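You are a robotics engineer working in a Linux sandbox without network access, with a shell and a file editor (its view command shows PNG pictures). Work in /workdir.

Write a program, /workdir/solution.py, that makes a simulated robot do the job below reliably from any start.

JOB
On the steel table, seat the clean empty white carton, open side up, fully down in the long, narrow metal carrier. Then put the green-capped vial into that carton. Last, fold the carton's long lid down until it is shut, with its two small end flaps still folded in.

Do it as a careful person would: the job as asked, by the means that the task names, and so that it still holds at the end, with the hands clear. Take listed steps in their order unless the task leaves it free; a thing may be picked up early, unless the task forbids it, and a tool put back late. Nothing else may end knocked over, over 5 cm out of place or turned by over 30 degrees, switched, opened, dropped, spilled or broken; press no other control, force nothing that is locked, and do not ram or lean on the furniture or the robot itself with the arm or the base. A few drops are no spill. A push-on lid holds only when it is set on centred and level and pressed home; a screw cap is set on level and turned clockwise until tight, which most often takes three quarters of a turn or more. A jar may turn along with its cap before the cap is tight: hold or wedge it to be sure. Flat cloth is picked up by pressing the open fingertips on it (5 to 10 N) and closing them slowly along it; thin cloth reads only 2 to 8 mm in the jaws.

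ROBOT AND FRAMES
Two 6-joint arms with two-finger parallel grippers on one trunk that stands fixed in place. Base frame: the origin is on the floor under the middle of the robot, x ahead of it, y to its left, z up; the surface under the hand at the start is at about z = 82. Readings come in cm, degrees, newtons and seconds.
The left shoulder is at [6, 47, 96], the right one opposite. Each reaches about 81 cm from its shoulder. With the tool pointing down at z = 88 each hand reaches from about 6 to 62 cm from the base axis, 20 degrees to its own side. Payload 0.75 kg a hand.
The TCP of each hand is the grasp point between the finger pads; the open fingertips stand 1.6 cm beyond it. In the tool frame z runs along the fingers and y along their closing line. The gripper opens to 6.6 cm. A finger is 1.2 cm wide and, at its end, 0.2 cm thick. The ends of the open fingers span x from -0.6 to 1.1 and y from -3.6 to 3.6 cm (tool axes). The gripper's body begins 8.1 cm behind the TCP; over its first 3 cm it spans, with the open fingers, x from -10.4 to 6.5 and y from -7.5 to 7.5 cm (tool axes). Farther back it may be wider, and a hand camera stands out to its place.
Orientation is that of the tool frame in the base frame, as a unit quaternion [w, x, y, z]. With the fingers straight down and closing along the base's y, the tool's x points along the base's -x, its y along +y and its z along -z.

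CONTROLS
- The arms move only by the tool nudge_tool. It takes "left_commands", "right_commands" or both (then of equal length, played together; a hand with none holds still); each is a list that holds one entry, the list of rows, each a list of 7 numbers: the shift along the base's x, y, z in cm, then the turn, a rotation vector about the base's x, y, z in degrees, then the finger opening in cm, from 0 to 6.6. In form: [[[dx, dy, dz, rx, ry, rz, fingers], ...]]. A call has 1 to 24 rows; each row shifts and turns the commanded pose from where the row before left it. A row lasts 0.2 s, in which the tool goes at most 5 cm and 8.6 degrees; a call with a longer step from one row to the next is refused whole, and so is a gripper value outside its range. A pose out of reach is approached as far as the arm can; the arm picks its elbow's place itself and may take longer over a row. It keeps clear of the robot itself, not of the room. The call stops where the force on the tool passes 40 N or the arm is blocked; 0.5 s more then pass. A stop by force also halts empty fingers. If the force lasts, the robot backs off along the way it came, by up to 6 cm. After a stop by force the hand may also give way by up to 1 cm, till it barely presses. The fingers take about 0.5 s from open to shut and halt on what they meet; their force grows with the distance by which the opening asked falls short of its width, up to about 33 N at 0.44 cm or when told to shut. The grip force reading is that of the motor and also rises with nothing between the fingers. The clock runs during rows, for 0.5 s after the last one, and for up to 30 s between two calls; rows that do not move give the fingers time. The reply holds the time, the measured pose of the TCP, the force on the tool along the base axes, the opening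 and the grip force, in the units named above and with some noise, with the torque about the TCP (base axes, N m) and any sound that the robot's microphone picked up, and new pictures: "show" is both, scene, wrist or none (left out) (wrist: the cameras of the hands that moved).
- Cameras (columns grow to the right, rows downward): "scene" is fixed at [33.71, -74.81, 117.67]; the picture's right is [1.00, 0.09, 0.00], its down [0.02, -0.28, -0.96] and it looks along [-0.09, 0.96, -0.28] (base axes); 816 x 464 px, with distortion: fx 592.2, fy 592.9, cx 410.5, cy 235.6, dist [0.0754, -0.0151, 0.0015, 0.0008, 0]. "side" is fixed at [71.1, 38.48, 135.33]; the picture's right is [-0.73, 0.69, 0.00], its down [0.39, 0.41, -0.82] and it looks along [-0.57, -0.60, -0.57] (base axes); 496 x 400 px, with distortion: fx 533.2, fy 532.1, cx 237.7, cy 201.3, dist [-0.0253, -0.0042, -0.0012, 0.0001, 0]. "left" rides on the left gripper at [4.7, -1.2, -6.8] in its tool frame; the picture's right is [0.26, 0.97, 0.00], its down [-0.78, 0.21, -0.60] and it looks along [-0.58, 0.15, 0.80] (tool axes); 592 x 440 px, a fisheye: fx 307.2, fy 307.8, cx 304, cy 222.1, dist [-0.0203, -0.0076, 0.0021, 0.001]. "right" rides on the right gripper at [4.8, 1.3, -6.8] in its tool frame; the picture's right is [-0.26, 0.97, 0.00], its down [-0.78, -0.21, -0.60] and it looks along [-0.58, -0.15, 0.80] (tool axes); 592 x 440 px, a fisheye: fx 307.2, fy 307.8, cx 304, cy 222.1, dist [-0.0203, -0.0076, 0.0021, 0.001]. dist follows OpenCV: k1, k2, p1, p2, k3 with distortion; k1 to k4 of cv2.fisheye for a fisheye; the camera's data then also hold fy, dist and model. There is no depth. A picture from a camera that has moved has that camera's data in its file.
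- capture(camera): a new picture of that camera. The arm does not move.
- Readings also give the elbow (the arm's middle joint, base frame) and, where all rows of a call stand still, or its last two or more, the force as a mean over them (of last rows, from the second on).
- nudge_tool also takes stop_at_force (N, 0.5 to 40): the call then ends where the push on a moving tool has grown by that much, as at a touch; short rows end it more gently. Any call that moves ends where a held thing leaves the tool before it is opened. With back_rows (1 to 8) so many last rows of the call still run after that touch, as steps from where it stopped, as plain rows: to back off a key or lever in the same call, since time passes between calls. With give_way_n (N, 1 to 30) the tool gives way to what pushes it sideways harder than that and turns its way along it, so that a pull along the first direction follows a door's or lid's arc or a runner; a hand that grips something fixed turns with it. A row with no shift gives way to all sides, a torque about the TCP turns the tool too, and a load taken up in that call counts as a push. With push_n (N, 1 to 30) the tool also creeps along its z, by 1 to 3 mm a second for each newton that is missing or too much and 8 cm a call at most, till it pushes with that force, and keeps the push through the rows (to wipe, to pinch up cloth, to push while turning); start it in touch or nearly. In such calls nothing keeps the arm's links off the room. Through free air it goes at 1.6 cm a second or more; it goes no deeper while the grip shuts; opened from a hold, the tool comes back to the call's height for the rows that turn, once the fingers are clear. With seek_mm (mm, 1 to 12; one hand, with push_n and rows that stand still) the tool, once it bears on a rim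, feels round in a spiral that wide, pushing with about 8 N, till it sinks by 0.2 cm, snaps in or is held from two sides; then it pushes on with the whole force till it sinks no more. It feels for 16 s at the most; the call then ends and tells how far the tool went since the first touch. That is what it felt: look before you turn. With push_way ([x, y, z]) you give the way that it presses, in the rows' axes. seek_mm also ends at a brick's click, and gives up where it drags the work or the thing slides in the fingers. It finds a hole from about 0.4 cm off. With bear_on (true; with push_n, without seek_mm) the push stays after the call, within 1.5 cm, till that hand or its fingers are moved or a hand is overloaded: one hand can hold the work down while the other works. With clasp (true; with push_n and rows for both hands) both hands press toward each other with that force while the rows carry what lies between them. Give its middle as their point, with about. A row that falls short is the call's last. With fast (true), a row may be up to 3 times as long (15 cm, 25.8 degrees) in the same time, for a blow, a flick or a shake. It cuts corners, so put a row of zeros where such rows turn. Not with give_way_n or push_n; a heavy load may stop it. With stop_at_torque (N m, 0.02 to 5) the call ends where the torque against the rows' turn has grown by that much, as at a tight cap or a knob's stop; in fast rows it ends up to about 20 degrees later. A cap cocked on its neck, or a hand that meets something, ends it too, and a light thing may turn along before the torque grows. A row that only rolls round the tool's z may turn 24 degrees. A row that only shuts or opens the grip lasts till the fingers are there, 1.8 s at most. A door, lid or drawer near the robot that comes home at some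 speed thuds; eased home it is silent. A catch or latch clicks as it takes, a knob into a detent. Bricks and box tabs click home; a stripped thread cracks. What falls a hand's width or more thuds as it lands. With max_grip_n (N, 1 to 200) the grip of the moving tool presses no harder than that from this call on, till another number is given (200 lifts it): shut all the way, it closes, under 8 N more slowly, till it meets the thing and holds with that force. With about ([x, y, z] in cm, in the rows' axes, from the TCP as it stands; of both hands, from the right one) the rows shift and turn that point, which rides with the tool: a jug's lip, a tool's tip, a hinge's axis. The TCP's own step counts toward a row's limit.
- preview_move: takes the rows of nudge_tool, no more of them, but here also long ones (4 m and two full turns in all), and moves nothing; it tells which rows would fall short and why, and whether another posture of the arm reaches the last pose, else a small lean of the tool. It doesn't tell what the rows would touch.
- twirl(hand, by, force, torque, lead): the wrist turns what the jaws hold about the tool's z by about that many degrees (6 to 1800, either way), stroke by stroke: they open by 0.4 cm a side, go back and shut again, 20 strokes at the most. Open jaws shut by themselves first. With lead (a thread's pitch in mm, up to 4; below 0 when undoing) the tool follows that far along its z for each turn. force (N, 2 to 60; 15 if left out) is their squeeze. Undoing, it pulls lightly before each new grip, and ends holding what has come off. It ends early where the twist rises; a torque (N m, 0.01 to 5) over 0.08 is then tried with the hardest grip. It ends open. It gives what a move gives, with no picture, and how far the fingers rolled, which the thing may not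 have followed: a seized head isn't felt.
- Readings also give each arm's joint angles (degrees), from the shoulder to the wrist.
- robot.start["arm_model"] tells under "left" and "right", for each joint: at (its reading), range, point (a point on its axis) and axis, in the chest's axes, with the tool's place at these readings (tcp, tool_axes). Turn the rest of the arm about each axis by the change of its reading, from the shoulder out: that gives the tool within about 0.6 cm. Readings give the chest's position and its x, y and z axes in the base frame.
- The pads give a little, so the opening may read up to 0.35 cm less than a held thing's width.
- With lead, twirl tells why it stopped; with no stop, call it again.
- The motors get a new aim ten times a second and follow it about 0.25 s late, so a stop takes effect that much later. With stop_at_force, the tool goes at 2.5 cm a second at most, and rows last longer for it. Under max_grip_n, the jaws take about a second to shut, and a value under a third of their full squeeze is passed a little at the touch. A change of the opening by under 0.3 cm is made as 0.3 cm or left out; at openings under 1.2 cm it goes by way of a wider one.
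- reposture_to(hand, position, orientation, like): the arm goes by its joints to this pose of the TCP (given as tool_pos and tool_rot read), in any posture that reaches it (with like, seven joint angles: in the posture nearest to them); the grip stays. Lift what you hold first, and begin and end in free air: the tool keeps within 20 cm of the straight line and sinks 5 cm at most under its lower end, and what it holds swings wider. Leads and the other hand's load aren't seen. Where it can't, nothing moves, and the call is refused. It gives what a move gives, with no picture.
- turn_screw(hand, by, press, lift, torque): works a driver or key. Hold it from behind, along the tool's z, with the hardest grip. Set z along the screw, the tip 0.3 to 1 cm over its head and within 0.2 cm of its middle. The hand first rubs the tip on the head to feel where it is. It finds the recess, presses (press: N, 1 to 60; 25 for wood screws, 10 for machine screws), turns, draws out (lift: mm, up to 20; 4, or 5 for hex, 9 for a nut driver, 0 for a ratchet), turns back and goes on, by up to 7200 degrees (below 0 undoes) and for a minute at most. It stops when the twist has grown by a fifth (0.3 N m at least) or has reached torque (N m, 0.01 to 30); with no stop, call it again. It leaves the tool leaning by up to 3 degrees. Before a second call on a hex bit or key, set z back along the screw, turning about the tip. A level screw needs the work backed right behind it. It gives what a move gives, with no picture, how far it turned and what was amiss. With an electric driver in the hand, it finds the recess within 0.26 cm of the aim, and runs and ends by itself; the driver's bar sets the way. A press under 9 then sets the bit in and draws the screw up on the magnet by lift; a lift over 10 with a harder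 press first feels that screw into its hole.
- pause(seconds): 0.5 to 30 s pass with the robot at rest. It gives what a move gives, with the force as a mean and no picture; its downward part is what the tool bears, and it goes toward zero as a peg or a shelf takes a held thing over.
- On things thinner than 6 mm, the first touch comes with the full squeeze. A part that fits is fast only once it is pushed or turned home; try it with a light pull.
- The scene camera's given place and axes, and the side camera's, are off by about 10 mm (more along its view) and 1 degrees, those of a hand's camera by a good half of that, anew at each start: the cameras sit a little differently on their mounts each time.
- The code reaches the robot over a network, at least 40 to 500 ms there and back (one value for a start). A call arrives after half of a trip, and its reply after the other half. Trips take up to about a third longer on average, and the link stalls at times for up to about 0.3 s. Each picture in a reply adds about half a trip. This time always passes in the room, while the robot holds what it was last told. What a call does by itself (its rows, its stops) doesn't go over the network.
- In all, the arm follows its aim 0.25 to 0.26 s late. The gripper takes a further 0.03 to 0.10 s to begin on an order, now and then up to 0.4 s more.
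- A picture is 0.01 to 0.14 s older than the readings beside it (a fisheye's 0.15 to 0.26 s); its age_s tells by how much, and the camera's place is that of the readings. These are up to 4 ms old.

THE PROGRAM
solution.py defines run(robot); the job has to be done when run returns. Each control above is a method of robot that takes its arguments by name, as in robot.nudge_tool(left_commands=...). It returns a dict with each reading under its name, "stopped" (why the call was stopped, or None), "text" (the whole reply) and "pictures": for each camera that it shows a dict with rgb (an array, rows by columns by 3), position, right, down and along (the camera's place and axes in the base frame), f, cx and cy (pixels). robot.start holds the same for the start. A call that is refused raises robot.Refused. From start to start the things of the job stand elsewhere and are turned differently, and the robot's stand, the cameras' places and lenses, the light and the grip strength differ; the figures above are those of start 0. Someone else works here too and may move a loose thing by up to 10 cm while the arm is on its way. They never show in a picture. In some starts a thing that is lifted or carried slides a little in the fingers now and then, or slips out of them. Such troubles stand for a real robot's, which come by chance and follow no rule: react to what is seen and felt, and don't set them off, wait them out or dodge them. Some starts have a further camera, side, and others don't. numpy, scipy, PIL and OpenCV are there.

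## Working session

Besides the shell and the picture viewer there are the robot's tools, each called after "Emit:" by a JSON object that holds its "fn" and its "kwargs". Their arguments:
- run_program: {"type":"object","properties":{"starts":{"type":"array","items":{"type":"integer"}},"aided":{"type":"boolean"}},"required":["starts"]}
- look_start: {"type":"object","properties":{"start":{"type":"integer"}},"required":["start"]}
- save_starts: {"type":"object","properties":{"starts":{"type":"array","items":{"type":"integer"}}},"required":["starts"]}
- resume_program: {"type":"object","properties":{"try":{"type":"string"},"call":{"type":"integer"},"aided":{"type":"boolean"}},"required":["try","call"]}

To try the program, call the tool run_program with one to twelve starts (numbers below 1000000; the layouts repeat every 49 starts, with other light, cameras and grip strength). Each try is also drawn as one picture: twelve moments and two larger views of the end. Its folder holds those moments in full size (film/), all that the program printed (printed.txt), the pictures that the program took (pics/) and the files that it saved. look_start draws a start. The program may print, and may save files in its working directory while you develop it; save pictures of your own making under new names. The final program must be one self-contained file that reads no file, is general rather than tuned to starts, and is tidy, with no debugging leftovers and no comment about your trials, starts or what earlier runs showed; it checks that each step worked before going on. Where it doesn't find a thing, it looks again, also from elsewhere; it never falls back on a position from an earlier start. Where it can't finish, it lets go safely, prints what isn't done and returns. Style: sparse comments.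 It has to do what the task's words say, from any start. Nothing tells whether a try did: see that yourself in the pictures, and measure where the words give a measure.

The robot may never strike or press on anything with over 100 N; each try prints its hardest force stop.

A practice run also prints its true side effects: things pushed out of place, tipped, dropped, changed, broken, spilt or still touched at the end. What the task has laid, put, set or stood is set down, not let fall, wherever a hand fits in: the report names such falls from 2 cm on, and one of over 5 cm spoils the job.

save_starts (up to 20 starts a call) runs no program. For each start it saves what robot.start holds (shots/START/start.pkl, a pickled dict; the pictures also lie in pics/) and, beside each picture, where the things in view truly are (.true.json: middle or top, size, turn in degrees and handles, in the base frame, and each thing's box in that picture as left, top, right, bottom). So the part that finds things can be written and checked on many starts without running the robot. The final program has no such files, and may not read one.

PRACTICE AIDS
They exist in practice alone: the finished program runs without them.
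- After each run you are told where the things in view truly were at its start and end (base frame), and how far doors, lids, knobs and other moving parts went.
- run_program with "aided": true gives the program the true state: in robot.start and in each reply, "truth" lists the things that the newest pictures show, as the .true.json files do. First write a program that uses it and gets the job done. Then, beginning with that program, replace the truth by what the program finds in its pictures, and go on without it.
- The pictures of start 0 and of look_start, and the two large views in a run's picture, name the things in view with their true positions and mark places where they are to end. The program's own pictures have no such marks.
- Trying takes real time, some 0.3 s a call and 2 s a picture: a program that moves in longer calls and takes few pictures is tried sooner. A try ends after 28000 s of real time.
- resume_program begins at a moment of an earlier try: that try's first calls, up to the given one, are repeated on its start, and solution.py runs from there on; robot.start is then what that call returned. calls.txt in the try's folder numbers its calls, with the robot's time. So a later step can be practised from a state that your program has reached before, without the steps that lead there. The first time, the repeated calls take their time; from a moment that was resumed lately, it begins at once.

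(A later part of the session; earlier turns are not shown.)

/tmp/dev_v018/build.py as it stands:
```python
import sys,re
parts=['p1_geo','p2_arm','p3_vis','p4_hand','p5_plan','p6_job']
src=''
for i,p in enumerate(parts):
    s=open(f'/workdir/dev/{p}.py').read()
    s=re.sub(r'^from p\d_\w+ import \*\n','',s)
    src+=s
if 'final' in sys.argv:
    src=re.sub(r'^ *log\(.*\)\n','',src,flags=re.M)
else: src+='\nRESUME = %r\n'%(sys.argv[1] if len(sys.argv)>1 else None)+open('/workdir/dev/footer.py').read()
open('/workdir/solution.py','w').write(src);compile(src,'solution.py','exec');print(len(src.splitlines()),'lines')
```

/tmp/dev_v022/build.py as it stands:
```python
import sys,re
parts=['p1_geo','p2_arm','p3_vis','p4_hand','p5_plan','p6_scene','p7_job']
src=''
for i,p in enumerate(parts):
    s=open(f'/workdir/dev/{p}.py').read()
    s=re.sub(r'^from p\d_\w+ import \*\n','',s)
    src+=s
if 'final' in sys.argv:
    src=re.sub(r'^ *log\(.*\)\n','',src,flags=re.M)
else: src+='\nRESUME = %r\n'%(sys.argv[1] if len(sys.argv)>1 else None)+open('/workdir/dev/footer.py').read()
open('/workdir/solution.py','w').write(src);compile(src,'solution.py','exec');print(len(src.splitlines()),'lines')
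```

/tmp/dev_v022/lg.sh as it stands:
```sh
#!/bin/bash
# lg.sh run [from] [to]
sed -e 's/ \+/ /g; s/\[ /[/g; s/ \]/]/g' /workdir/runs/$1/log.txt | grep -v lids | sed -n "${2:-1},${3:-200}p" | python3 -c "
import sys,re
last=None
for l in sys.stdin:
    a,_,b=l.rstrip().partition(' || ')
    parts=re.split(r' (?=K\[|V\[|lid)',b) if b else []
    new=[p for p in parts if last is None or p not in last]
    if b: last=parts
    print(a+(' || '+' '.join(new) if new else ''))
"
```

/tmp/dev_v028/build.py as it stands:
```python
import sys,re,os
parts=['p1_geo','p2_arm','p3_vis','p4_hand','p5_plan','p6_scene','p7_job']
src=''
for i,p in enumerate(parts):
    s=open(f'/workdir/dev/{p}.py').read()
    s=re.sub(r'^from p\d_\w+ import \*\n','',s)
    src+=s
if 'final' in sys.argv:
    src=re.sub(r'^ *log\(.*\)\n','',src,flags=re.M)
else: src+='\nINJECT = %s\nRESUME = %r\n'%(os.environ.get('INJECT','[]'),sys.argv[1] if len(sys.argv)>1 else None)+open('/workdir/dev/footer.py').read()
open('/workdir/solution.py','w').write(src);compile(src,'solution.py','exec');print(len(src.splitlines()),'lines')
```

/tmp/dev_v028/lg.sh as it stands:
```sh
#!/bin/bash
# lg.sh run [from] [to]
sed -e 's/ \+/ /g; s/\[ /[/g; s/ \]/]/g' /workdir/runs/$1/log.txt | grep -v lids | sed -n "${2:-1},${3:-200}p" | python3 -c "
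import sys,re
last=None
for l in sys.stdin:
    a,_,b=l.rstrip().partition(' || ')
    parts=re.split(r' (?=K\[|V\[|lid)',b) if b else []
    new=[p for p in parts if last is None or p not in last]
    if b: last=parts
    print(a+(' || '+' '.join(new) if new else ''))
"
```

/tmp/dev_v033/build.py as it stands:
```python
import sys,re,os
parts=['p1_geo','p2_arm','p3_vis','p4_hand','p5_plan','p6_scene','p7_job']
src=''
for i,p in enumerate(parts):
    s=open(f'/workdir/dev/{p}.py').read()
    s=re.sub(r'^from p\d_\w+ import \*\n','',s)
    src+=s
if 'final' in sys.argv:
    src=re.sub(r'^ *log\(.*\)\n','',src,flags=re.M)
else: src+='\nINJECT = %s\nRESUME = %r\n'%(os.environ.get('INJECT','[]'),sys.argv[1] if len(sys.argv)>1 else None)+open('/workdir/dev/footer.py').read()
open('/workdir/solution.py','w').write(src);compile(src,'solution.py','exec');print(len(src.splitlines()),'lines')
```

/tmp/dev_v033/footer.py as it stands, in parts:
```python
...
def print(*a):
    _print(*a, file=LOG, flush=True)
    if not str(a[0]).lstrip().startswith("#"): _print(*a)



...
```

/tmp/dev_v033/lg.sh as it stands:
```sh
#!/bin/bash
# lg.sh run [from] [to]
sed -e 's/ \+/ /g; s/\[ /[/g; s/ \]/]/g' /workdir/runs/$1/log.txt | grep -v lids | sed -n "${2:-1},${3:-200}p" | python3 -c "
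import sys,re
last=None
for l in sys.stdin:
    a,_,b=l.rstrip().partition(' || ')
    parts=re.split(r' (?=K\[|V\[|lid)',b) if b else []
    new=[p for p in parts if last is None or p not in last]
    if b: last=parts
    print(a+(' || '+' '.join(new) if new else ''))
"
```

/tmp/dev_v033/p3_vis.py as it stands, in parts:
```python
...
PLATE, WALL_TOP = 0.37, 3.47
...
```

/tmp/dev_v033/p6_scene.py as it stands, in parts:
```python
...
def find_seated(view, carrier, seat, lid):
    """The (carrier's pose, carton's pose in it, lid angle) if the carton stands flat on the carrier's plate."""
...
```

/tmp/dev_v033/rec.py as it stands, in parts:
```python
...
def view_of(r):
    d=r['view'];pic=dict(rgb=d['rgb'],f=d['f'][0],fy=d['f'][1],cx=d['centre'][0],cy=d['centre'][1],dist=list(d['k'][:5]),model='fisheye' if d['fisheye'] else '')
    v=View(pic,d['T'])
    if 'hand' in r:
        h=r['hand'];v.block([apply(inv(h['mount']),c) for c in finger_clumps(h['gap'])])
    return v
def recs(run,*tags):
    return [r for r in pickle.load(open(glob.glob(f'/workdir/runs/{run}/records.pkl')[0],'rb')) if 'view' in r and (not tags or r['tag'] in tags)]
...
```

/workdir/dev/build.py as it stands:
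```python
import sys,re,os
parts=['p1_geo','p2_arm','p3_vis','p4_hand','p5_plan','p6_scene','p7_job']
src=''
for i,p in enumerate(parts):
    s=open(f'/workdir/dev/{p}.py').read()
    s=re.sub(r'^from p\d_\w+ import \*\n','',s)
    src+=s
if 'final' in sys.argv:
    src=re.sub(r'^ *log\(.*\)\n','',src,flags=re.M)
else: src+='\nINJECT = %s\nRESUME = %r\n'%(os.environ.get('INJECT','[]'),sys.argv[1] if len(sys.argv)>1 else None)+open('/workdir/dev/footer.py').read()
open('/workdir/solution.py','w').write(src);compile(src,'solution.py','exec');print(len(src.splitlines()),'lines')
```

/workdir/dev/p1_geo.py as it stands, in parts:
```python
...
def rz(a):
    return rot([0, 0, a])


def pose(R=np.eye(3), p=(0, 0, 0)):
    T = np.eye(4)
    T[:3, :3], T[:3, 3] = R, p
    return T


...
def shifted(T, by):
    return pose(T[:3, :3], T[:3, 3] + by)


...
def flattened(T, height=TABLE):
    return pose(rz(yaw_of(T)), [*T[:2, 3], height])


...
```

```bash
cd /workdir; cat dev/rec.py | head -40; for s in 138239 355227 894033; do bash dev/lg.sh 038_start$s | grep "seated" | cut -c1-120| tail -3; done; ls runs/037_start355227/pics/*.png runs/037_start894033/pics/*.png | xargs -n1 basename | tr '\n' ' '
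```

```text
from dbg import *
from p7_job import *
def view_of(r):
    d=r['view'];pic=dict(rgb=d['rgb'],f=d['f'][0],fy=d['f'][1],cx=d['centre'][0],cy=d['centre'][1],dist=list(d['k'][:5]),model='fisheye' if d['fisheye'] else '')
    v=View(pic,d['T'])
    if 'hand' in r:
        h=r['hand'];v.block([apply(inv(h['mount']),c) for c in finger_clumps(h['gap'])])
    return v
def recs(run,*tags):
    return [r for r in pickle.load(open(glob.glob(f'/workdir/runs/{run}/records.pkl')[0],'rb')) if 'view' in r and (not tags or r['tag'] in tags)]
def sheet(ims,cols,name='/workdir/view/a.png'):
    h,w=ims[0].shape[:2]
    ims=[cv2.resize(i,(w,h)) for i in ims]+[np.zeros_like(ims[0])]*(-len(ims)%cols)
    cv2.imwrite(name,np.vstack([np.hstack(ims[i:i+cols]) for i in range(0,len(ims),cols)]))
#140 seated [39.3 1.4 81.9] y19 t1.7 rel=[0.11 -0.39 -1.96] s=[0.73 0.82 0.1 0.51] lid=0
#148 seated [39.8 1.5 81.9] y21 t1.6 rel=[-0.03 -0.47 -3.49] s=[0.64 0.79 0.35 2.27] lid=0
The carton is seated, holds the vial and is shut.
#115 seated [45. -16.8 82.] y-9 t0.2 rel=[0.02 0.2 -0.5] s=[0.8 0.88 0.04 0.54] lid=130
#145 seated [45. -16.9 82.] y-9 t1.0 rel=[0.05 0.44 0.1] s=[0.79 0.87 0.17 1.95] lid=0
The carton is seated, holds the vial and is shut.
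#136 seated [37.1 9.1 82.5] y-144 t1.8 rel=[-0.15 -0.04 -0.03] s=[0.77 0.83 0.02 0.03] lid=130
#165 seated [37.6 8.9 81.7] y-144 t3.3 rel=[-0.21 0.17 0.56] s=[0.67 0.84 0.18 2.26] lid=0
The carton is seated, holds the vial and is shut.
000_left.png 000_right.png 000_scene.png 000_side.png 015_right.png 025_left.png 035_right.png 036_scene.png 037_side.png 041_right.png 048_right.png 052_right.png 060_right.png 064_scene.png 065_side.png 068_right.png 076_right.png 084_right.png 090_right.png 096_right.png 103_right.png 106_right.png 115_right.png 127_right.png 133_right.png 137_right.png 140_right.png 168_right.png 171_right.png 174_right.png 000_left.png 000_right.png 000_scene.png 000_side.png 016_left.png 022_left.png 028_left.png 032_left.png 039_left.png 043_left.png 055_left.png 061_left.png 063_scene.png 064_side.png 068_left.png 075_left.png 079_left.png 085_left.png 087_scene.png 088_side.png 091_left.png 099_left.png 107_left.png 116_right.png 126_left.png 133_left.png 136_left.png 147_left.png 160_left.png 166_left.png 169_left.png 172_left.png 197_left.png 200_left.png 204_left.png 
```

```bash
cd /workdir/dev; cat > t28.py <<'E'
from rec import *
import p6_scene,builtins,json
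np.set_printoptions(precision=2,suppress=True)
def lg(tag,**k):
    if tag=='seated': print('   ',k['rel'],k['s'],k['lid'])
builtins.log=lg
for s,run,pic in [(138239,'036','161_left'),(355227,'037','168_right'),(894033,'037','197_left')]:
    R=recs(f'038_start{s}','seated'); r=[x for x in R if x['lid']==0][0]
    for name in ('own','fail'):
        r2=dict(r); 
        if name=='fail': r2['view']=dict(r['view'],rgb=cv2.imread(f'/workdir/runs/{run}_start{s}/pics/{pic}.png')[...,::-1].copy())
        v=view_of(r2); print(s,name)
        out=find_seated(v,flattened(r['T']),flattened(r['seat'],PLATE)@pose(p=[0,-r['seat'][1,3]*np.sign(r['seat'][1,1]),0]),0)
        print('   ->',out is not None)
E
python t28.py
```

```text
138239 own
    [ 0.16 -0.25 -1.34] [0.7  0.84 0.02 0.23] 0
   -> True
138239 fail
    [-0.02 -0.43 -2.69] [0.68 0.85 0.08 1.39] 0
   -> True
355227 own
    [0.13 0.49 0.25] [0.77 0.68 0.19 0.82] 0
   -> True
355227 fail
    [0.08 0.31 0.28] [0.79 0.89 0.21 2.59] 0
   -> True
894033 own
    [-0.11 -0.03  0.04] [0.77 0.73 0.22 1.14] 0
   -> True
894033 fail
    [-0.11  0.37  0.  ] [0.71 0.83 0.17 2.04] 0
   -> True
```

```bash
cd /workdir/dev; cat > t28.py <<'E'
from rec import *
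import p6_scene,builtins,json
np.set_printoptions(precision=2,suppress=True)
last={}
def lg(tag,**k):
    if tag=='seated': last.update(k)
builtins.log=lg
rng=np.random.default_rng(0); ims=[]
for s,run,pic in [(138239,'036','161_left'),(355227,'037','168_right'),(894033,'037','197_left')]:
    R=recs(f'038_start{s}','seated'); r=[x for x in R if x['lid']==0][0]
    r2=dict(r); r2['view']=dict(r['view'],rgb=cv2.imread(f'/workdir/runs/{run}_start{s}/pics/{pic}.png')[...,::-1].copy())
    v=view_of(r2); print(s)
    for i in range(14):
        K=shifted(flattened(r['T'])@pose(rz(rng.normal()*2)),rng.normal(size=3)*[0.7,0.7,0.4])
        seat=pose(rz(180*(r['seat'][0,0]<0)+rng.normal()),[rng.normal()*0.2,rng.normal()*0.2,PLATE])
        out=find_seated(v,K,seat,0)
        print('  ',out is not None,last['rel'],last['s'],last['lid'])
E
python t28.py; sed -n 1,25p dbg.py
```

```text
138239
   True [ 0.08  0.08 -1.35] [0.71 0.67 0.36 0.21] 0
   True [-0.33 -0.05 -1.68] [0.55 0.68 0.43 3.28] 0
   True [ 0.18 -0.42 -1.08] [0.72 0.85 0.04 0.6 ] 0
   True [ 0.13 -0.38 -1.  ] [0.71 0.85 0.02 0.2 ] 0
   True [ 0.08  0.3  -0.84] [0.66 0.79 0.04 0.57] 0
   True [ 0.13  0.07 -1.3 ] [0.71 0.67 0.36 0.45] 0
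   True [ 0.2  -0.41 -1.03] [0.71 0.83 0.06 0.64] 0
   True [ 0.04  0.33 -0.74] [0.63 0.8  0.05 0.68] 0
   True [ 0.05  0.12 -1.33] [0.7  0.8  0.13 1.73] 0
   True [ 0.2  -0.42 -0.88] [0.71 0.82 0.08 0.51] 0
   True [ 0.18 -0.42 -1.09] [0.72 0.85 0.04 0.64] 0
   True [ 0.17 -0.41 -1.07] [0.72 0.85 0.03 0.54] 0
   True [ 0.22 -0.44 -0.99] [0.71 0.83 0.07 0.87] 0
   True [ 0.13 -0.38 -1.02] [0.71 0.85 0.02 0.19] 0
355227
   False [-0.18 -0.92  0.12] [0.67 0.84 0.38 1.89] 0
   True [ 0.12 -0.18  0.71] [0.69 0.86 0.12 1.6 ] 0
   True [0.27 0.39 0.37] [0.81 0.89 0.08 1.44] 0
   True [0.21 0.37 0.35] [0.81 0.89 0.1  1.44] 0
   True [0.22 0.37 0.34] [0.81 0.89 0.1  1.43] 0
   True [-0.33  0.15  0.4 ] [0.6  0.74 0.03 0.09] 0
   True [ 0.01 -0.63  0.41] [0.66 0.82 0.19 0.99] 0
   False [-0.45 -1.69  0.71] [0.53 0.48 0.76 2.7 ] 50
   True [0.09 0.3  0.29] [0.79 0.89 0.21 2.55] 0
   True [0.07 0.3  0.33] [0.78 0.89 0.22 2.65] 0
   True [0.18 0.35 0.29] [0.8  0.89 0.13 1.65] 0
   True [0.12 0.33 0.33] [0.79 0.89 0.17 2.15] 0
   True [0.27 0.3  0.19] [0.82 0.89 0.13 1.59] 0
   True [0.08 0.3  0.33] [0.78 0.89 0.21 2.59] 0
894033
   True [-0.05  0.06 -0.28] [0.73 0.82 0.1  2.1 ] 0
   True [-0.05  0.42 -0.19] [0.75 0.84 0.09 1.73] 0
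   True [ 0.02  0.02 -0.11] [0.69 0.82 0.03 0.49] 0
   True [-0.1   0.43 -0.39] [0.75 0.83 0.14 2.48] 0
   True [-0.11  0.44 -0.2 ] [0.75 0.83 0.16 2.55] 0
   True [ 0.02  0.45 -1.12] [0.62 0.83 0.25 4.2 ] 0
   True [-0.03  0.38  0.17] [0.73 0.84 0.06 0.2 ] 0
   True [-0.04  0.31  0.08] [0.74 0.83 0.06 0.64] 0
   True [ 0.01  0.39 -0.08] [0.73 0.83 0.07 0.28] 0
   True [ 0.01  0.39 -0.02] [0.74 0.83 0.06 0.29] 0
   True [0.   0.38 0.29] [0.73 0.83 0.03 0.26] 0
   True [-0.17  0.47 -0.49] [0.71 0.62 0.23 1.3 ] 0
   True [-0.18  0.45 -0.33] [0.7  0.83 0.21 3.55] 0
   True [-0.01  0.02 -0.04] [0.69 0.82 0.01 0.15] 0
import sys,glob,pickle,time; sys.path.insert(0,'/workdir/dev')
import numpy as np,cv2
from mont import mont
from lay import layout
np.set_printoptions(precision=2,suppress=True,linewidth=200)
def draw(v,items,z=2,box=None,others=()):
    im=cv2.resize(v.rgb[...,::-1],None,fx=z,fy=z,interpolation=cv2.INTER_CUBIC);allp=[]
    for i,(M,T) in enumerate(items):
        P,uv,n,ln=v.project(M,T);ok=v.visible(M,T,uv,[o for j,o in enumerate(items) if j!=i]);allp+=list(uv[ok])
        for p in uv[ok]: cv2.circle(im,tuple(int(c) for c in ((p+.5)*z-.5)*8),int(8*max(1,z/3)),[(0,0,255),(255,0,255),(0,255,0)][i%3],-1,cv2.LINE_AA,3)
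    if box:
        c=(np.min(allp,0)+np.max(allp,0))/2*z if allp else v.centre*z;im=cv2.getRectSubPix(im,box,tuple(map(float,c)))
    return im
```

```bash
cd /workdir && python dev/build.py final && cmp solution.py /tmp/final_v036.py && echo same && wc -l solution.py && python -m py_compile solution.py && grep -n "no longer where" solution.py
```

```text
1811 lines
same
1811 solution.py
1337:            raise Trouble("the %s is no longer where it was" % name)
1344:            raise Trouble("the %s is no longer where it was" % name)
1665:                raise Trouble("the vial is no longer where it was")
```

Emit:
{"fn": "run_program", "kwargs": {"starts": [673242,231851,868411,189370,916923,495573,899824,290461,165708,934078,917419,301931], "aided": false}}

```text
start 673242: the program ran to its end; ended at 481 s after 338 calls; force stops 0; side effects: none; picture: runs/039_start673242/film.png
truly, at the start (base frame, cm): empty carton middle [42.1, 6.4, 84.0], turned -174.0 degrees; carton carrier top [60.3, 2.7, 82.4], turned 32.0 degrees; green-capped vial middle [42.1, -18.8, 83.7], turned -90.0 degrees; empty carton top [42.1, 6.4, 82.2], turned -174.0 degrees; carton lid middle [39.0, 6.1, 87.6], turned to 130.3 degrees (shut 0.0, open 165.0); flip-off cap middle [42.1, -18.8, 85.6], turned -90.0 degrees; rear dust flap middle [42.5, 1.9, 86.1], turned to -0.0 degrees (shut 0.0, open 150.0); front dust flap middle [41.6, 10.9, 86.1], turned to -0.0 degrees (shut 0.0, open 150.0); front dust flap middle [57.7, 17.0, 87.3], turned to 112.0 degrees (shut 0.0, open 150.0); tool drawer middle [38.7, -16.8, 70.0], slid to 0.0 (shut 0.0, open 30.0); carton carrier middle [60.3, 2.7, 83.8], turned 32.0 degrees; transparent box middle [65.6, -18.0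, 84.7], turned -88.0 degrees; packed vial middle [59.7, 18.0, 84.1], turned 153.0 degrees; packed vial middle [59.9, 16.3, 84.1], turned -75.0 degrees; carton lid middle [64.3, 14.5, 87.7], turned to 125.0 degrees (shut 0.0, open 165.0); packed vial middle [61.8, 18.2, 84.1], turned 81.0 degrees
truly, at the end (base frame, cm): empty carton middle [60.3, 2.6, 84.4], turned -149.0 degrees; carton carrier top [60.3, 2.7, 82.4], turned 32.0 degrees; green-capped vial middle [59.4, 4.1, 84.3], turned -88.0 degrees; empty carton top [60.3, 2.6, 82.6], turned -149.0 degrees; carton lid middle [60.3, 2.6, 86.6], turned to -0.0 degrees (shut 0.0, open 165.0); start button middle [55.7, -55.5, 88.2], slid to -0.0 (shut 0.0, open 0.4); front dust flap middle [58.7, 51.1, 87.3], turned to 112.0 degrees (shut 0.0, open 150.0); carton drawer middle [38.7, 26.4, 70.0], slid to 0.0 (shut 0.0, open 30.0); sample box lid middle [63.9, 40.0, 86.8], turned to -0.0 degrees (shut 0.0, open 115.0); stop button middle [55.7, -62.4, 88.2], slid to -0.0 (shut 0.0, open 0.4); front dust flap middle [57.7, 17.0, 87.3], turned to 112.0 degrees (shut 0.0, open 150.0); carton lid middle [65.1, 48.2, 87.7], turned to 125.0 degrees (shut 0.0, open 165.0); lidded sample box middle [64.1, 40.0, 84.3], turned -94.0 degrees; tool drawer middle [38.7, -16.8, 70.0], slid to 0.0 (shut 0.0, open 30.0); power switch middle [63.7, -55.5, 88.8], turned to 90.0 degrees (shut 0.0, open 90.0); sample drawer middle [38.7, -59.9, 70.0], slid to 0.0 (shut 0.0, open 30.0)
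truly, parts that move: carton lid turns from 0 (shut) to 165 (open) degrees: 130.3 at the start, 130.3 to 130.3 on the way, 130.3 at the end; rear dust flap turns from 0 (shut) to 150 (open) degrees: -0 at the start, -0 to -0 on the way, -0 at the end; front dust flap turns from 0 (shut) to 150 (open) degrees: -0 at the start, -0 to -0 on the way, -0 at the end; front dust flap turns from 0 (shut) to 150 (open) degrees: 112 at the start, 112 to 112 on the way, 112 at the end; tool drawer slides from 0 (shut) to 300 (open) mm: 0 at the start, 0 to 0 on the way, 0 at the end; carton lid turns from 0 (shut) to 165 (open) degrees: 125 at the start, 125 to 125 on the way, 125 at the end; carton lid turns from 0 (shut) to 165 (open) degrees: 130.3 at the start, 130.3 to 132.3 on the way, 132.3 at the end; front dust flap turns from 0 (shut) to 150 (open) degrees: 112 at the start, 112 to 112 on the way, 112 at the end
Not done: centring the carton.

start 231851: the program ran to its end; ended at 304 s after 205 calls; force stops 0; side effects: none; picture: runs/039_start231851/film.png
truly, at the start (base frame, cm): empty carton middle [48.9, 12.3, 84.0], turned 100.0 degrees; carton carrier top [55.1, 1.7, 82.4], turned -80.0 degrees; green-capped vial middle [44.3, -18.8, 83.7], turned -90.0 degrees; empty carton top [48.9, 12.3, 82.2], turned 100.0 degrees; carton lid middle [48.3, 15.4, 87.6], turned to 130.3 degrees (shut 0.0, open 165.0); rear dust flap middle [44.5, 11.5, 86.1], turned to -0.0 degrees (shut 0.0, open 150.0); flip-off cap middle [44.3, -18.8, 85.6], turned -90.0 degrees; front dust flap middle [53.3, 13.2, 86.1], turned to -0.0 degrees (shut 0.0, open 150.0); carton carrier middle [55.1, 1.7, 83.8], turned -80.0 degrees; front dust flap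 middle [59.9, 17.0, 87.3], turned to 112.0 degrees (shut 0.0, open 150.0); tool drawer middle [38.7, -16.8, 70.0], slid to 0.0 (shut 0.0, open 30.0); packed vial middle [61.9, 18.0, 84.1], turned 153.0 degrees; packed vial middle [62.1, 16.3, 84.1], turned -75.0 degrees; carton drawer middle [38.7, 26.4, 70.0], slid to 0.0 (shut 0.0, open 30.0); packed vial middle [64.0, 18.2, 84.1], turned 81.0 degrees; packed vial middle [64.2, 16.5, 84.1], turned -37.0 degrees
truly, at the end (base frame, cm): empty carton middle [55.0, 1.9, 84.4], turned 99.0 degrees; carton carrier top [54.9, 1.7, 82.4], turned -80.0 degrees; green-capped vial middle [53.4, 1.6, 84.3], turned -111.0 degrees; empty carton top [55.0, 1.9, 82.6], turned 99.0 degrees; carton lid middle [55.0, 1.9, 86.6], turned to -0.0 degrees (shut 0.0, open 165.0); start button middle [55.7, -55.5, 88.2], slid to -0.0 (shut 0.0, open 0.4); front dust flap middle [60.9, 51.1, 87.3], turned to 112.0 degrees (shut 0.0, open 150.0); stop button middle [55.7, -62.4, 88.2], slid to -0.0 (shut 0.0, open 0.4); front dust flap middle [59.9, 17.0, 87.3], turned to 112.0 degrees (shut 0.0, open 150.0); tool drawer middle [38.7, -16.8, 70.0], slid to 0.0 (shut 0.0, open 30.0); power switch middle [63.7, -55.5, 88.8], turned to 90.0 degrees (shut 0.0, open 90.0); sample box lid middle [66.1, 40.0, 86.8], turned to -0.0 degrees (shut 0.0, open 115.0); sample drawer middle [38.7, -59.9, 70.0], slid to 0.0 (shut 0.0, open 30.0); kitchen scale tare button middle [42.4, 74.5, 87.9], slid to -0.0 (shut 0.0, open 0.2)
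truly, parts that move: carton lid turns from 0 (shut) to 165 (open) degrees: 130.3 at the start, -0 to 133 on the way, -0 at the end; rear dust flap turns from 0 (shut) to 150 (open) degrees: -0 at the start, -0 to -0 on the way, -0 at the end; front dust flap turns from 0 (shut) to 150 (open) degrees: -0 at the start, -0 to -0 on the way, -0 at the end; front dust flap turns from 0 (shut) to 150 (open) degrees: 112 at the start, 112 to 112 on the way, 112 at the end; tool drawer slides from 0 (shut) to 300 (open) mm: 0 at the start, 0 to 0 on the way, 0 at the end; carton drawer slides from 0 (shut) to 300 (open) mm: 0 at the start, 0 to 0 on the way, 0 at the end; front dust flap turns from 0 (shut) to 150 (open) degrees: 112 at the start, 112 to 112 on the way, 112 at the end; sample box lid turns from 0 (shut) to 115 (open) degrees: -0 at the start, -0 to -0 on the way, -0 at the end
The carton is seated, holds the vial and is shut.

start 868411: the program ran to its end; ended at 218 s after 145 calls; force stops 0; side effects: none; picture: runs/039_start868411/film.png
truly, at the start (base frame, cm): empty carton middle [43.8, 19.8, 84.0], turned -75.0 degrees; carton carrier top [44.8, -4.1, 82.4], turned 97.0 degrees; green-capped vial middle [38.0, -18.8, 83.7], turned -90.0 degrees; empty carton top [43.8, 19.8, 82.2], turned -75.0 degrees; carton lid middle [44.6, 16.8, 87.6], turned to 130.3 degrees (shut 0.0, open 165.0); flip-off cap middle [38.0, -18.8, 85.6], turned -90.0 degrees; carton carrier middle [44.8, -4.1, 83.8], turned 97.0 degrees; front dust flap middle [39.5, 18.6, 86.1], turned to -0.0 degrees (shut 0.0, open 150.0); rear dust flap middle [48.2, 20.9, 86.1], turned to -0.0 degrees (shut 0.0, open 150.0); front dust flap middle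 [53.6, 17.0, 87.3], turned to 112.0 degrees (shut 0.0, open 150.0); tool drawer middle [33.7, -16.8, 70.0], slid to 0.0 (shut 0.0, open 30.0); packed vial middle [55.8, 16.3, 84.1], turned -75.0 degrees; carton lid middle [60.2, 14.5, 87.7], turned to 125.0 degrees (shut 0.0, open 165.0); packed vial middle [55.6, 18.0, 84.1], turned 153.0 degrees; packed vial middle [57.9, 16.5, 84.1], turned -37.0 degrees; packed vial middle [57.7, 18.2, 84.1], turned 81.0 degrees
truly, at the end (base frame, cm): empty carton middle [44.5, -3.8, 84.4], turned -82.0 degrees; carton carrier top [44.6, -4.1, 82.4], turned 97.0 degrees; green-capped vial middle [44.5, -4.1, 84.3], turned -27.0 degrees; empty carton top [44.5, -3.8, 82.6], turned -82.0 degrees; carton lid middle [44.5, -3.8, 86.6], turned to -0.0 degrees (shut 0.0, open 165.0); start button middle [50.7, -55.5, 88.2], slid to -0.0 (shut 0.0, open 0.4); front dust flap middle [54.6, 51.1, 87.3], turned to 112.0 degrees (shut 0.0, open 150.0); stop button middle [50.7, -62.4, 88.2], slid to -0.0 (shut 0.0, open 0.4); sample box lid middle [59.8, 40.0, 86.8], turned to -0.0 degrees (shut 0.0, open 115.0); front dust flap middle [53.6, 17.0, 87.3], turned to 112.0 degrees (shut 0.0, open 150.0); power switch middle [58.7, -55.5, 88.8], turned to 90.0 degrees (shut 0.0, open 90.0); carton drawer middle [33.7, 26.4, 70.0], slid to 0.0 (shut 0.0, open 30.0); carton lid middle [61.0, 48.2, 87.7], turned to 125.0 degrees (shut 0.0, open 165.0); lidded sample box middle [60.0, 40.0, 84.3], turned -94.0 degrees; reject tray middle [61.0, -43.5, 84.2], turned -93.0 degrees; vial rack middle [61.0, -32.5, 82.9], turned -90.0 degrees
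truly, parts that move: carton lid turns from 0 (shut) to 165 (open) degrees: 130.3 at the start, 130.3 to 130.3 on the way, 130.3 at the end; front dust flap turns from 0 (shut) to 150 (open) degrees: -0 at the start, -0 to -0 on the way, -0 at the end; rear dust flap turns from 0 (shut) to 150 (open) degrees: -0 at the start, -0 to -0 on the way, -0 at the end; front dust flap turns from 0 (shut) to 150 (open) degrees: 112 at the start, 112 to 112 on the way, 112 at the end; tool drawer slides from 0 (shut) to 300 (open) mm: 0 at the start, 0 to 0 on the way, 0 at the end; carton lid turns from 0 (shut) to 165 (open) degrees: 125 at the start, 125 to 125 on the way, 125 at the end; front dust flap turns from 0 (shut) to 150 (open) degrees: 112 at the start, 112 to 112 on the way, 112 at the end; sample box lid turns from 0 (shut) to 115 (open) degrees: -0 at the start, -0 to -0 on the way, -0 at the end
The carton is seated, holds the vial and is shut.

start 189370: the program ran to its end; ended at 221 s after 162 calls; force stops 0; side effects: none; picture: runs/039_start189370/film.png
truly, at the start (base frame, cm): empty carton middle [34.1, 18.5, 84.0], turned 59.0 degrees; carton carrier top [35.8, -7.1, 82.4], turned 80.0 degrees; green-capped vial middle [37.8, -18.8, 83.7], turned -90.0 degrees; empty carton top [34.1, 18.5, 82.2], turned 59.0 degrees; carton lid middle [35.7, 21.1, 87.6], turned to 130.3 degrees (shut 0.0, open 165.0); carton carrier middle [35.8, -7.1, 83.8], turned 80.0 degrees; flip-off cap middle [37.8, -18.8, 85.6], turned -90.0 degrees; front dust flap middle [38.0, 16.2, 86.1], turned to -0.0 degrees (shut 0.0, open 150.0); rear dust flap middle [30.3, 20.9, 86.1], turned to -0.0 degrees (shut 0.0, open 150.0); front dust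 flap middle [53.4, 17.0, 87.3], turned to 112.0 degrees (shut 0.0, open 150.0); sample box lid middle [59.6, 40.0, 86.8], turned to -0.0 degrees (shut 0.0, open 115.0); front dust flap middle [54.4, 51.1, 87.3], turned to 112.0 degrees (shut 0.0, open 150.0); tool drawer middle [33.7, -16.8, 70.0], slid to 0.0 (shut 0.0, open 30.0); carton lid middle [60.8, 48.2, 87.7], turned to 125.0 degrees (shut 0.0, open 165.0); lidded sample box middle [59.8, 40.0, 84.3], turned -94.0 degrees; carton lid middle [60.0, 14.5, 87.7], turned to 125.0 degrees (shut 0.0, open 165.0)
truly, at the end (base frame, cm): empty carton middle [35.7, -7.1, 84.4], turned -100.0 degrees; carton carrier top [35.4, -7.1, 82.4], turned 80.0 degrees; green-capped vial middle [35.9, -7.4, 84.3], turned -69.0 degrees; empty carton top [35.7, -7.1, 82.6], turned -100.0 degrees; carton lid middle [35.7, -7.1, 86.6], turned to -0.0 degrees (shut 0.0, open 165.0); start button middle [50.7, -55.5, 88.2], slid to -0.0 (shut 0.0, open 0.4); sample box lid middle [59.6, 40.0, 86.8], turned to -0.0 degrees (shut 0.0, open 115.0); front dust flap middle [31.2, -6.4, 86.5], turned to -0.0 degrees (shut 0.0, open 150.0); flip-off cap middle [35.9, -7.4, 86.2], turned -69.0 degrees; rear dust flap middle [40.1, -8.0, 86.5], turned to -0.0 degrees (shut 0.0, open 150.0); front dust flap middle [53.4, 17.0, 87.3], turned to 112.0 degrees (shut 0.0, open 150.0); stop button middle [50.7, -62.4, 88.2], slid to -0.0 (shut 0.0, open 0.4); carton drawer middle [33.7, 26.4, 70.0], slid to 0.0 (shut 0.0, open 30.0); carton lid middle [60.8, 48.2, 87.7], turned to 125.0 degrees (shut 0.0, open 165.0); lidded sample box middle [59.8, 40.0, 84.3], turned -94.0 degrees; carton carrier middle [35.4, -7.1, 83.8], turned 80.0 degrees
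truly, parts that move: carton lid turns from 0 (shut) to 165 (open) degrees: 130.3 at the start, 130.3 to 130.3 on the way, 130.3 at the end; front dust flap turns from 0 (shut) to 150 (open) degrees: -0 at the start, -0 to -0 on the way, -0 at the end; rear dust flap turns from 0 (shut) to 150 (open) degrees: -0 at the start, -0 to -0 on the way, -0 at the end; front dust flap turns from 0 (shut) to 150 (open) degrees: 112 at the start, 112 to 112 on the way, 112 at the end; sample box lid turns from 0 (shut) to 115 (open) degrees: -0 at the start, -0 to -0 on the way, -0 at the end; front dust flap turns from 0 (shut) to 150 (open) degrees: 112 at the start, 112 to 112 on the way, 112 at the end; tool drawer slides from 0 (shut) to 300 (open) mm: 0 at the start, 0 to 0 on the way, 0 at the end; carton lid turns from 0 (shut) to 165 (open) degrees: 125 at the start, 125 to 125 on the way, 125 at the end
The carton is seated, holds the vial and is shut.

start 916923: the program ran to its end; ended at 246 s after 143 calls; force stops 0; side effects: none; picture: runs/039_start916923/film.png
truly, at the start (base frame, cm): empty carton middle [27.4, 17.0, 84.0], turned 168.0 degrees; carton carrier top [31.5, -6.9, 82.4], turned -71.0 degrees; green-capped vial middle [22.2, -23.8, 83.7], turned -90.0 degrees; empty carton top [27.4, 17.0, 82.2], turned 168.0 degrees; carton lid middle [24.4, 17.6, 87.6], turned to 130.3 degrees (shut 0.0, open 165.0); carton lid middle [45.2, 43.2, 87.7], turned to 125.0 degrees (shut 0.0, open 165.0); rear dust flap middle [26.4, 12.6, 86.1], turned to -0.0 degrees (shut 0.0, open 150.0); front dust flap middle [37.8, 12.0, 87.3], turned to 112.0 degrees (shut 0.0, open 150.0); carton carrier middle [31.5, -6.9, 83.8], turned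 -71.0 degrees; sample box lid middle [44.0, 35.0, 86.8], turned to -0.0 degrees (shut 0.0, open 115.0); front dust flap middle [38.8, 46.1, 87.3], turned to 112.0 degrees (shut 0.0, open 150.0); carton lid middle [44.4, 9.5, 87.7], turned to 125.0 degrees (shut 0.0, open 165.0); rear dust flap middle [51.8, 46.1, 87.3], turned to 118.0 degrees (shut 0.0, open 150.0); packed vial middle [40.0, 11.3, 84.1], turned -75.0 degrees; lidded sample box middle [44.2, 35.0, 84.3], turned -94.0 degrees; packed vial middle [39.8, 13.0, 84.1], turned 153.0 degrees
truly, at the end (base frame, cm): empty carton middle [31.3, -7.0, 84.4], turned 110.0 degrees; carton carrier top [31.2, -7.0, 82.4], turned -71.0 degrees; green-capped vial middle [31.0, -6.7, 84.3], turned -41.0 degrees; empty carton top [31.3, -7.0, 82.6], turned 110.0 degrees; carton lid middle [31.3, -7.0, 86.6], turned to -0.0 degrees (shut 0.0, open 165.0); front dust flap middle [38.8, 46.1, 87.3], turned to 112.0 degrees (shut 0.0, open 150.0); sample box lid middle [44.0, 35.0, 86.8], turned to -0.0 degrees (shut 0.0, open 115.0); carton lid middle [45.2, 43.2, 87.7], turned to 125.0 degrees (shut 0.0, open 165.0); lidded sample box middle [44.2, 35.0, 84.3], turned -94.0 degrees; vial rack middle [45.2, -37.5, 82.9], turned -90.0 degrees; oil-stained carton middle [45.2, 46.2, 84.0], turned -90.0 degrees; reject tray middle [45.2, -48.5, 84.2], turned -93.0 degrees; capless vial middle [46.2, -49.8, 84.1], turned -40.0 degrees; capless vial middle [48.2, -46.8, 84.1], turned -90.0 degrees; rear dust flap middle [51.8, 46.1, 87.3], turned to 118.0 degrees (shut 0.0, open 150.0); transparent box middle [45.7, -23.0, 84.7], turned -88.0 degrees
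truly, parts that move: carton lid turns from 0 (shut) to 165 (open) degrees: 130.3 at the start, 130.3 to 130.3 on the way, 130.3 at the end; carton lid turns from 0 (shut) to 165 (open) degrees: 125 at the start, 125 to 125 on the way, 125 at the end; rear dust flap turns from 0 (shut) to 150 (open) degrees: -0 at the start, -0 to -0 on the way, -0 at the end; front dust flap turns from 0 (shut) to 150 (open) degrees: 112 at the start, 112 to 112 on the way, 112 at the end; sample box lid turns from 0 (shut) to 115 (open) degrees: -0 at the start, -0 to -0 on the way, -0 at the end; front dust flap turns from 0 (shut) to 150 (open) degrees: 112 at the start, 112 to 112 on the way, 112 at the end; carton lid turns from 0 (shut) to 165 (open) degrees: 125 at the start, 125 to 125 on the way, 125 at the end; rear dust flap turns from 0 (shut) to 150 (open) degrees: 118 at the start, 118 to 118 on the way, 118 at the end
The carton is seated, holds the vial and is shut.

start 495573: the program ran to its end; ended at 202 s after 151 calls; force stops 0; side effects: none; picture: runs/039_start495573/film.png
truly, at the start (base frame, cm): empty carton middle [34.9, 14.6, 84.0], turned 112.0 degrees; carton carrier top [46.8, 0.5, 82.4], turned -96.0 degrees; green-capped vial middle [38.3, -23.8, 83.7], turned -90.0 degrees; empty carton top [34.9, 14.6, 82.2], turned 112.0 degrees; carton lid middle [33.7, 17.5, 87.6], turned to 130.3 degrees (shut 0.0, open 165.0); front dust flap middle [39.1, 16.3, 86.1], turned to -0.0 degrees (shut 0.0, open 150.0); rear dust flap middle [30.7, 13.0, 86.1], turned to -0.0 degrees (shut 0.0, open 150.0); front dust flap middle [53.9, 12.0, 87.3], turned to 112.0 degrees (shut 0.0, open 150.0); carton carrier middle [46.8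, 0.5, 83.8], turned -96.0 degrees; flip-off cap middle [38.3, -23.8, 85.6], turned -90.0 degrees; packed vial middle [55.9, 13.0, 84.1], turned 153.0 degrees; packed vial middle [58.0, 13.2, 84.1], turned 81.0 degrees; packed vial middle [58.2, 11.5, 84.1], turned -37.0 degrees; sample box lid middle [60.1, 35.0, 86.8], turned to -0.0 degrees (shut 0.0, open 115.0); carton lid middle [60.5, 9.5, 87.7], turned to 125.0 degrees (shut 0.0, open 165.0); packed vial middle [60.2, 13.3, 84.1], turned 39.0 degrees
truly, at the end (base frame, cm): empty carton middle [46.9, 0.4, 84.4], turned 84.0 degrees; carton carrier top [46.6, 0.5, 82.4], turned -96.0 degrees; green-capped vial middle [46.9, 0.5, 84.3], turned -53.0 degrees; empty carton top [46.9, 0.4, 82.6], turned 84.0 degrees; carton lid middle [46.9, 0.4, 86.6], turned to -0.0 degrees (shut 0.0, open 165.0); front dust flap middle [54.9, 46.1, 87.3], turned to 112.0 degrees (shut 0.0, open 150.0); sample box lid middle [60.1, 35.0, 86.8], turned to -0.0 degrees (shut 0.0, open 115.0); carton lid middle [61.3, 43.2, 87.7], turned to 125.0 degrees (shut 0.0, open 165.0); lidded sample box middle [60.3, 35.0, 84.3], turned -94.0 degrees; carton drawer middle [33.7, 21.4, 70.0], slid to 0.0 (shut 0.0, open 30.0); tool drawer middle [33.7, -21.8, 70.0], slid to 0.0 (shut 0.0, open 30.0); oil-stained carton middle [61.3, 46.2, 84.0], turned -90.0 degrees; front dust flap middle [53.9, 12.0, 87.3], turned to 112.0 degrees (shut 0.0, open 150.0); vial rack middle [61.3, -37.5, 82.9], turned -90.0 degrees; reject tray middle [61.3, -48.5, 84.2], turned -93.0 degrees; power switch middle [58.7, -60.5, 88.8], turned to 90.0 degrees (shut 0.0, open 90.0)
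truly, parts that move: carton lid turns from 0 (shut) to 165 (open) degrees: 130.3 at the start, 130.3 to 130.3 on the way, 130.3 at the end; front dust flap turns from 0 (shut) to 150 (open) degrees: -0 at the start, -0 to -0 on the way, -0 at the end; rear dust flap turns from 0 (shut) to 150 (open) degrees: -0 at the start, -0 to -0 on the way, -0 at the end; front dust flap turns from 0 (shut) to 150 (open) degrees: 112 at the start, 112 to 112 on the way, 112 at the end; sample box lid turns from 0 (shut) to 115 (open) degrees: -0 at the start, -0 to -0 on the way, -0 at the end; carton lid turns from 0 (shut) to 165 (open) degrees: 125 at the start, 125 to 125 on the way, 125 at the end; front dust flap turns from 0 (shut) to 150 (open) degrees: 112 at the start, 112 to 112 on the way, 112 at the end; kitchen scale tare button slides from 0 (shut) to 2 (open) mm: -0 at the start, -0 to -0 on the way, -0 at the end
The carton is seated, holds the vial and is shut.

start 899824: the program ran to its end; ended at 185 s after 134 calls; force stops 0; side effects: none; picture: runs/039_start899824/film.png
truly, at the start (base frame, cm): empty carton middle [31.8, 6.4, 84.0], turned -41.0 degrees; carton carrier top [43.3, -7.1, 82.4], turned 71.0 degrees; green-capped vial middle [30.7, -23.8, 83.7], turned -90.0 degrees; empty carton top [31.8, 6.4, 82.2], turned -41.0 degrees; carton lid middle [34.1, 4.3, 87.6], turned to 130.3 degrees (shut 0.0, open 165.0); flip-off cap middle [30.7, -23.8, 85.6], turned -90.0 degrees; front dust flap middle [28.9, 3.0, 86.1], turned to -0.0 degrees (shut 0.0, open 150.0); carton carrier middle [43.3, -7.1, 83.8], turned 71.0 degrees; rear dust flap middle [34.8, 9.7, 86.1], turned to -0.0 degrees (shut 0.0, open 150.0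); front dust flap middle [46.3, 12.0, 87.3], turned to 112.0 degrees (shut 0.0, open 150.0); transparent box middle [54.2, -23.0, 84.7], turned -88.0 degrees; packed vial middle [48.3, 13.0, 84.1], turned 153.0 degrees; packed vial middle [48.5, 11.3, 84.1], turned -75.0 degrees; carton lid middle [52.9, 9.5, 87.7], turned to 125.0 degrees (shut 0.0, open 165.0); packed vial middle [50.4, 13.2, 84.1], turned 81.0 degrees; packed vial middle [50.6, 11.5, 84.1], turned -37.0 degrees
truly, at the end (base frame, cm): empty carton middle [43.5, -6.7, 84.4], turned -108.0 degrees; carton carrier top [43.2, -7.0, 82.4], turned 71.0 degrees; green-capped vial middle [43.4, -7.0, 84.3], turned -85.0 degrees; empty carton top [43.5, -6.7, 82.6], turned -108.0 degrees; carton lid middle [43.5, -6.7, 86.6], turned to -0.0 degrees (shut 0.0, open 165.0); front dust flap middle [47.3, 46.1, 87.3], turned to 112.0 degrees (shut 0.0, open 150.0); sample box lid middle [52.5, 35.0, 86.8], turned to -0.0 degrees (shut 0.0, open 115.0); carton lid middle [53.7, 43.2, 87.7], turned to 125.0 degrees (shut 0.0, open 165.0); lidded sample box middle [52.7, 35.0, 84.3], turned -94.0 degrees; vial rack middle [53.7, -37.5, 82.9], turned -90.0 degrees; oil-stained carton middle [53.7, 46.2, 84.0], turned -90.0 degrees; reject tray middle [53.7, -48.5, 84.2], turned -93.0 degrees; capless vial middle [54.7, -49.8, 84.1], turned -40.0 degrees; start button middle [50.7, -60.5, 88.2], slid to -0.0 (shut 0.0, open 0.4); front dust flap middle [46.3, 12.0, 87.3], turned to 112.0 degrees (shut 0.0, open 150.0); capless vial middle [56.7, -46.8, 84.1], turned -90.0 degrees
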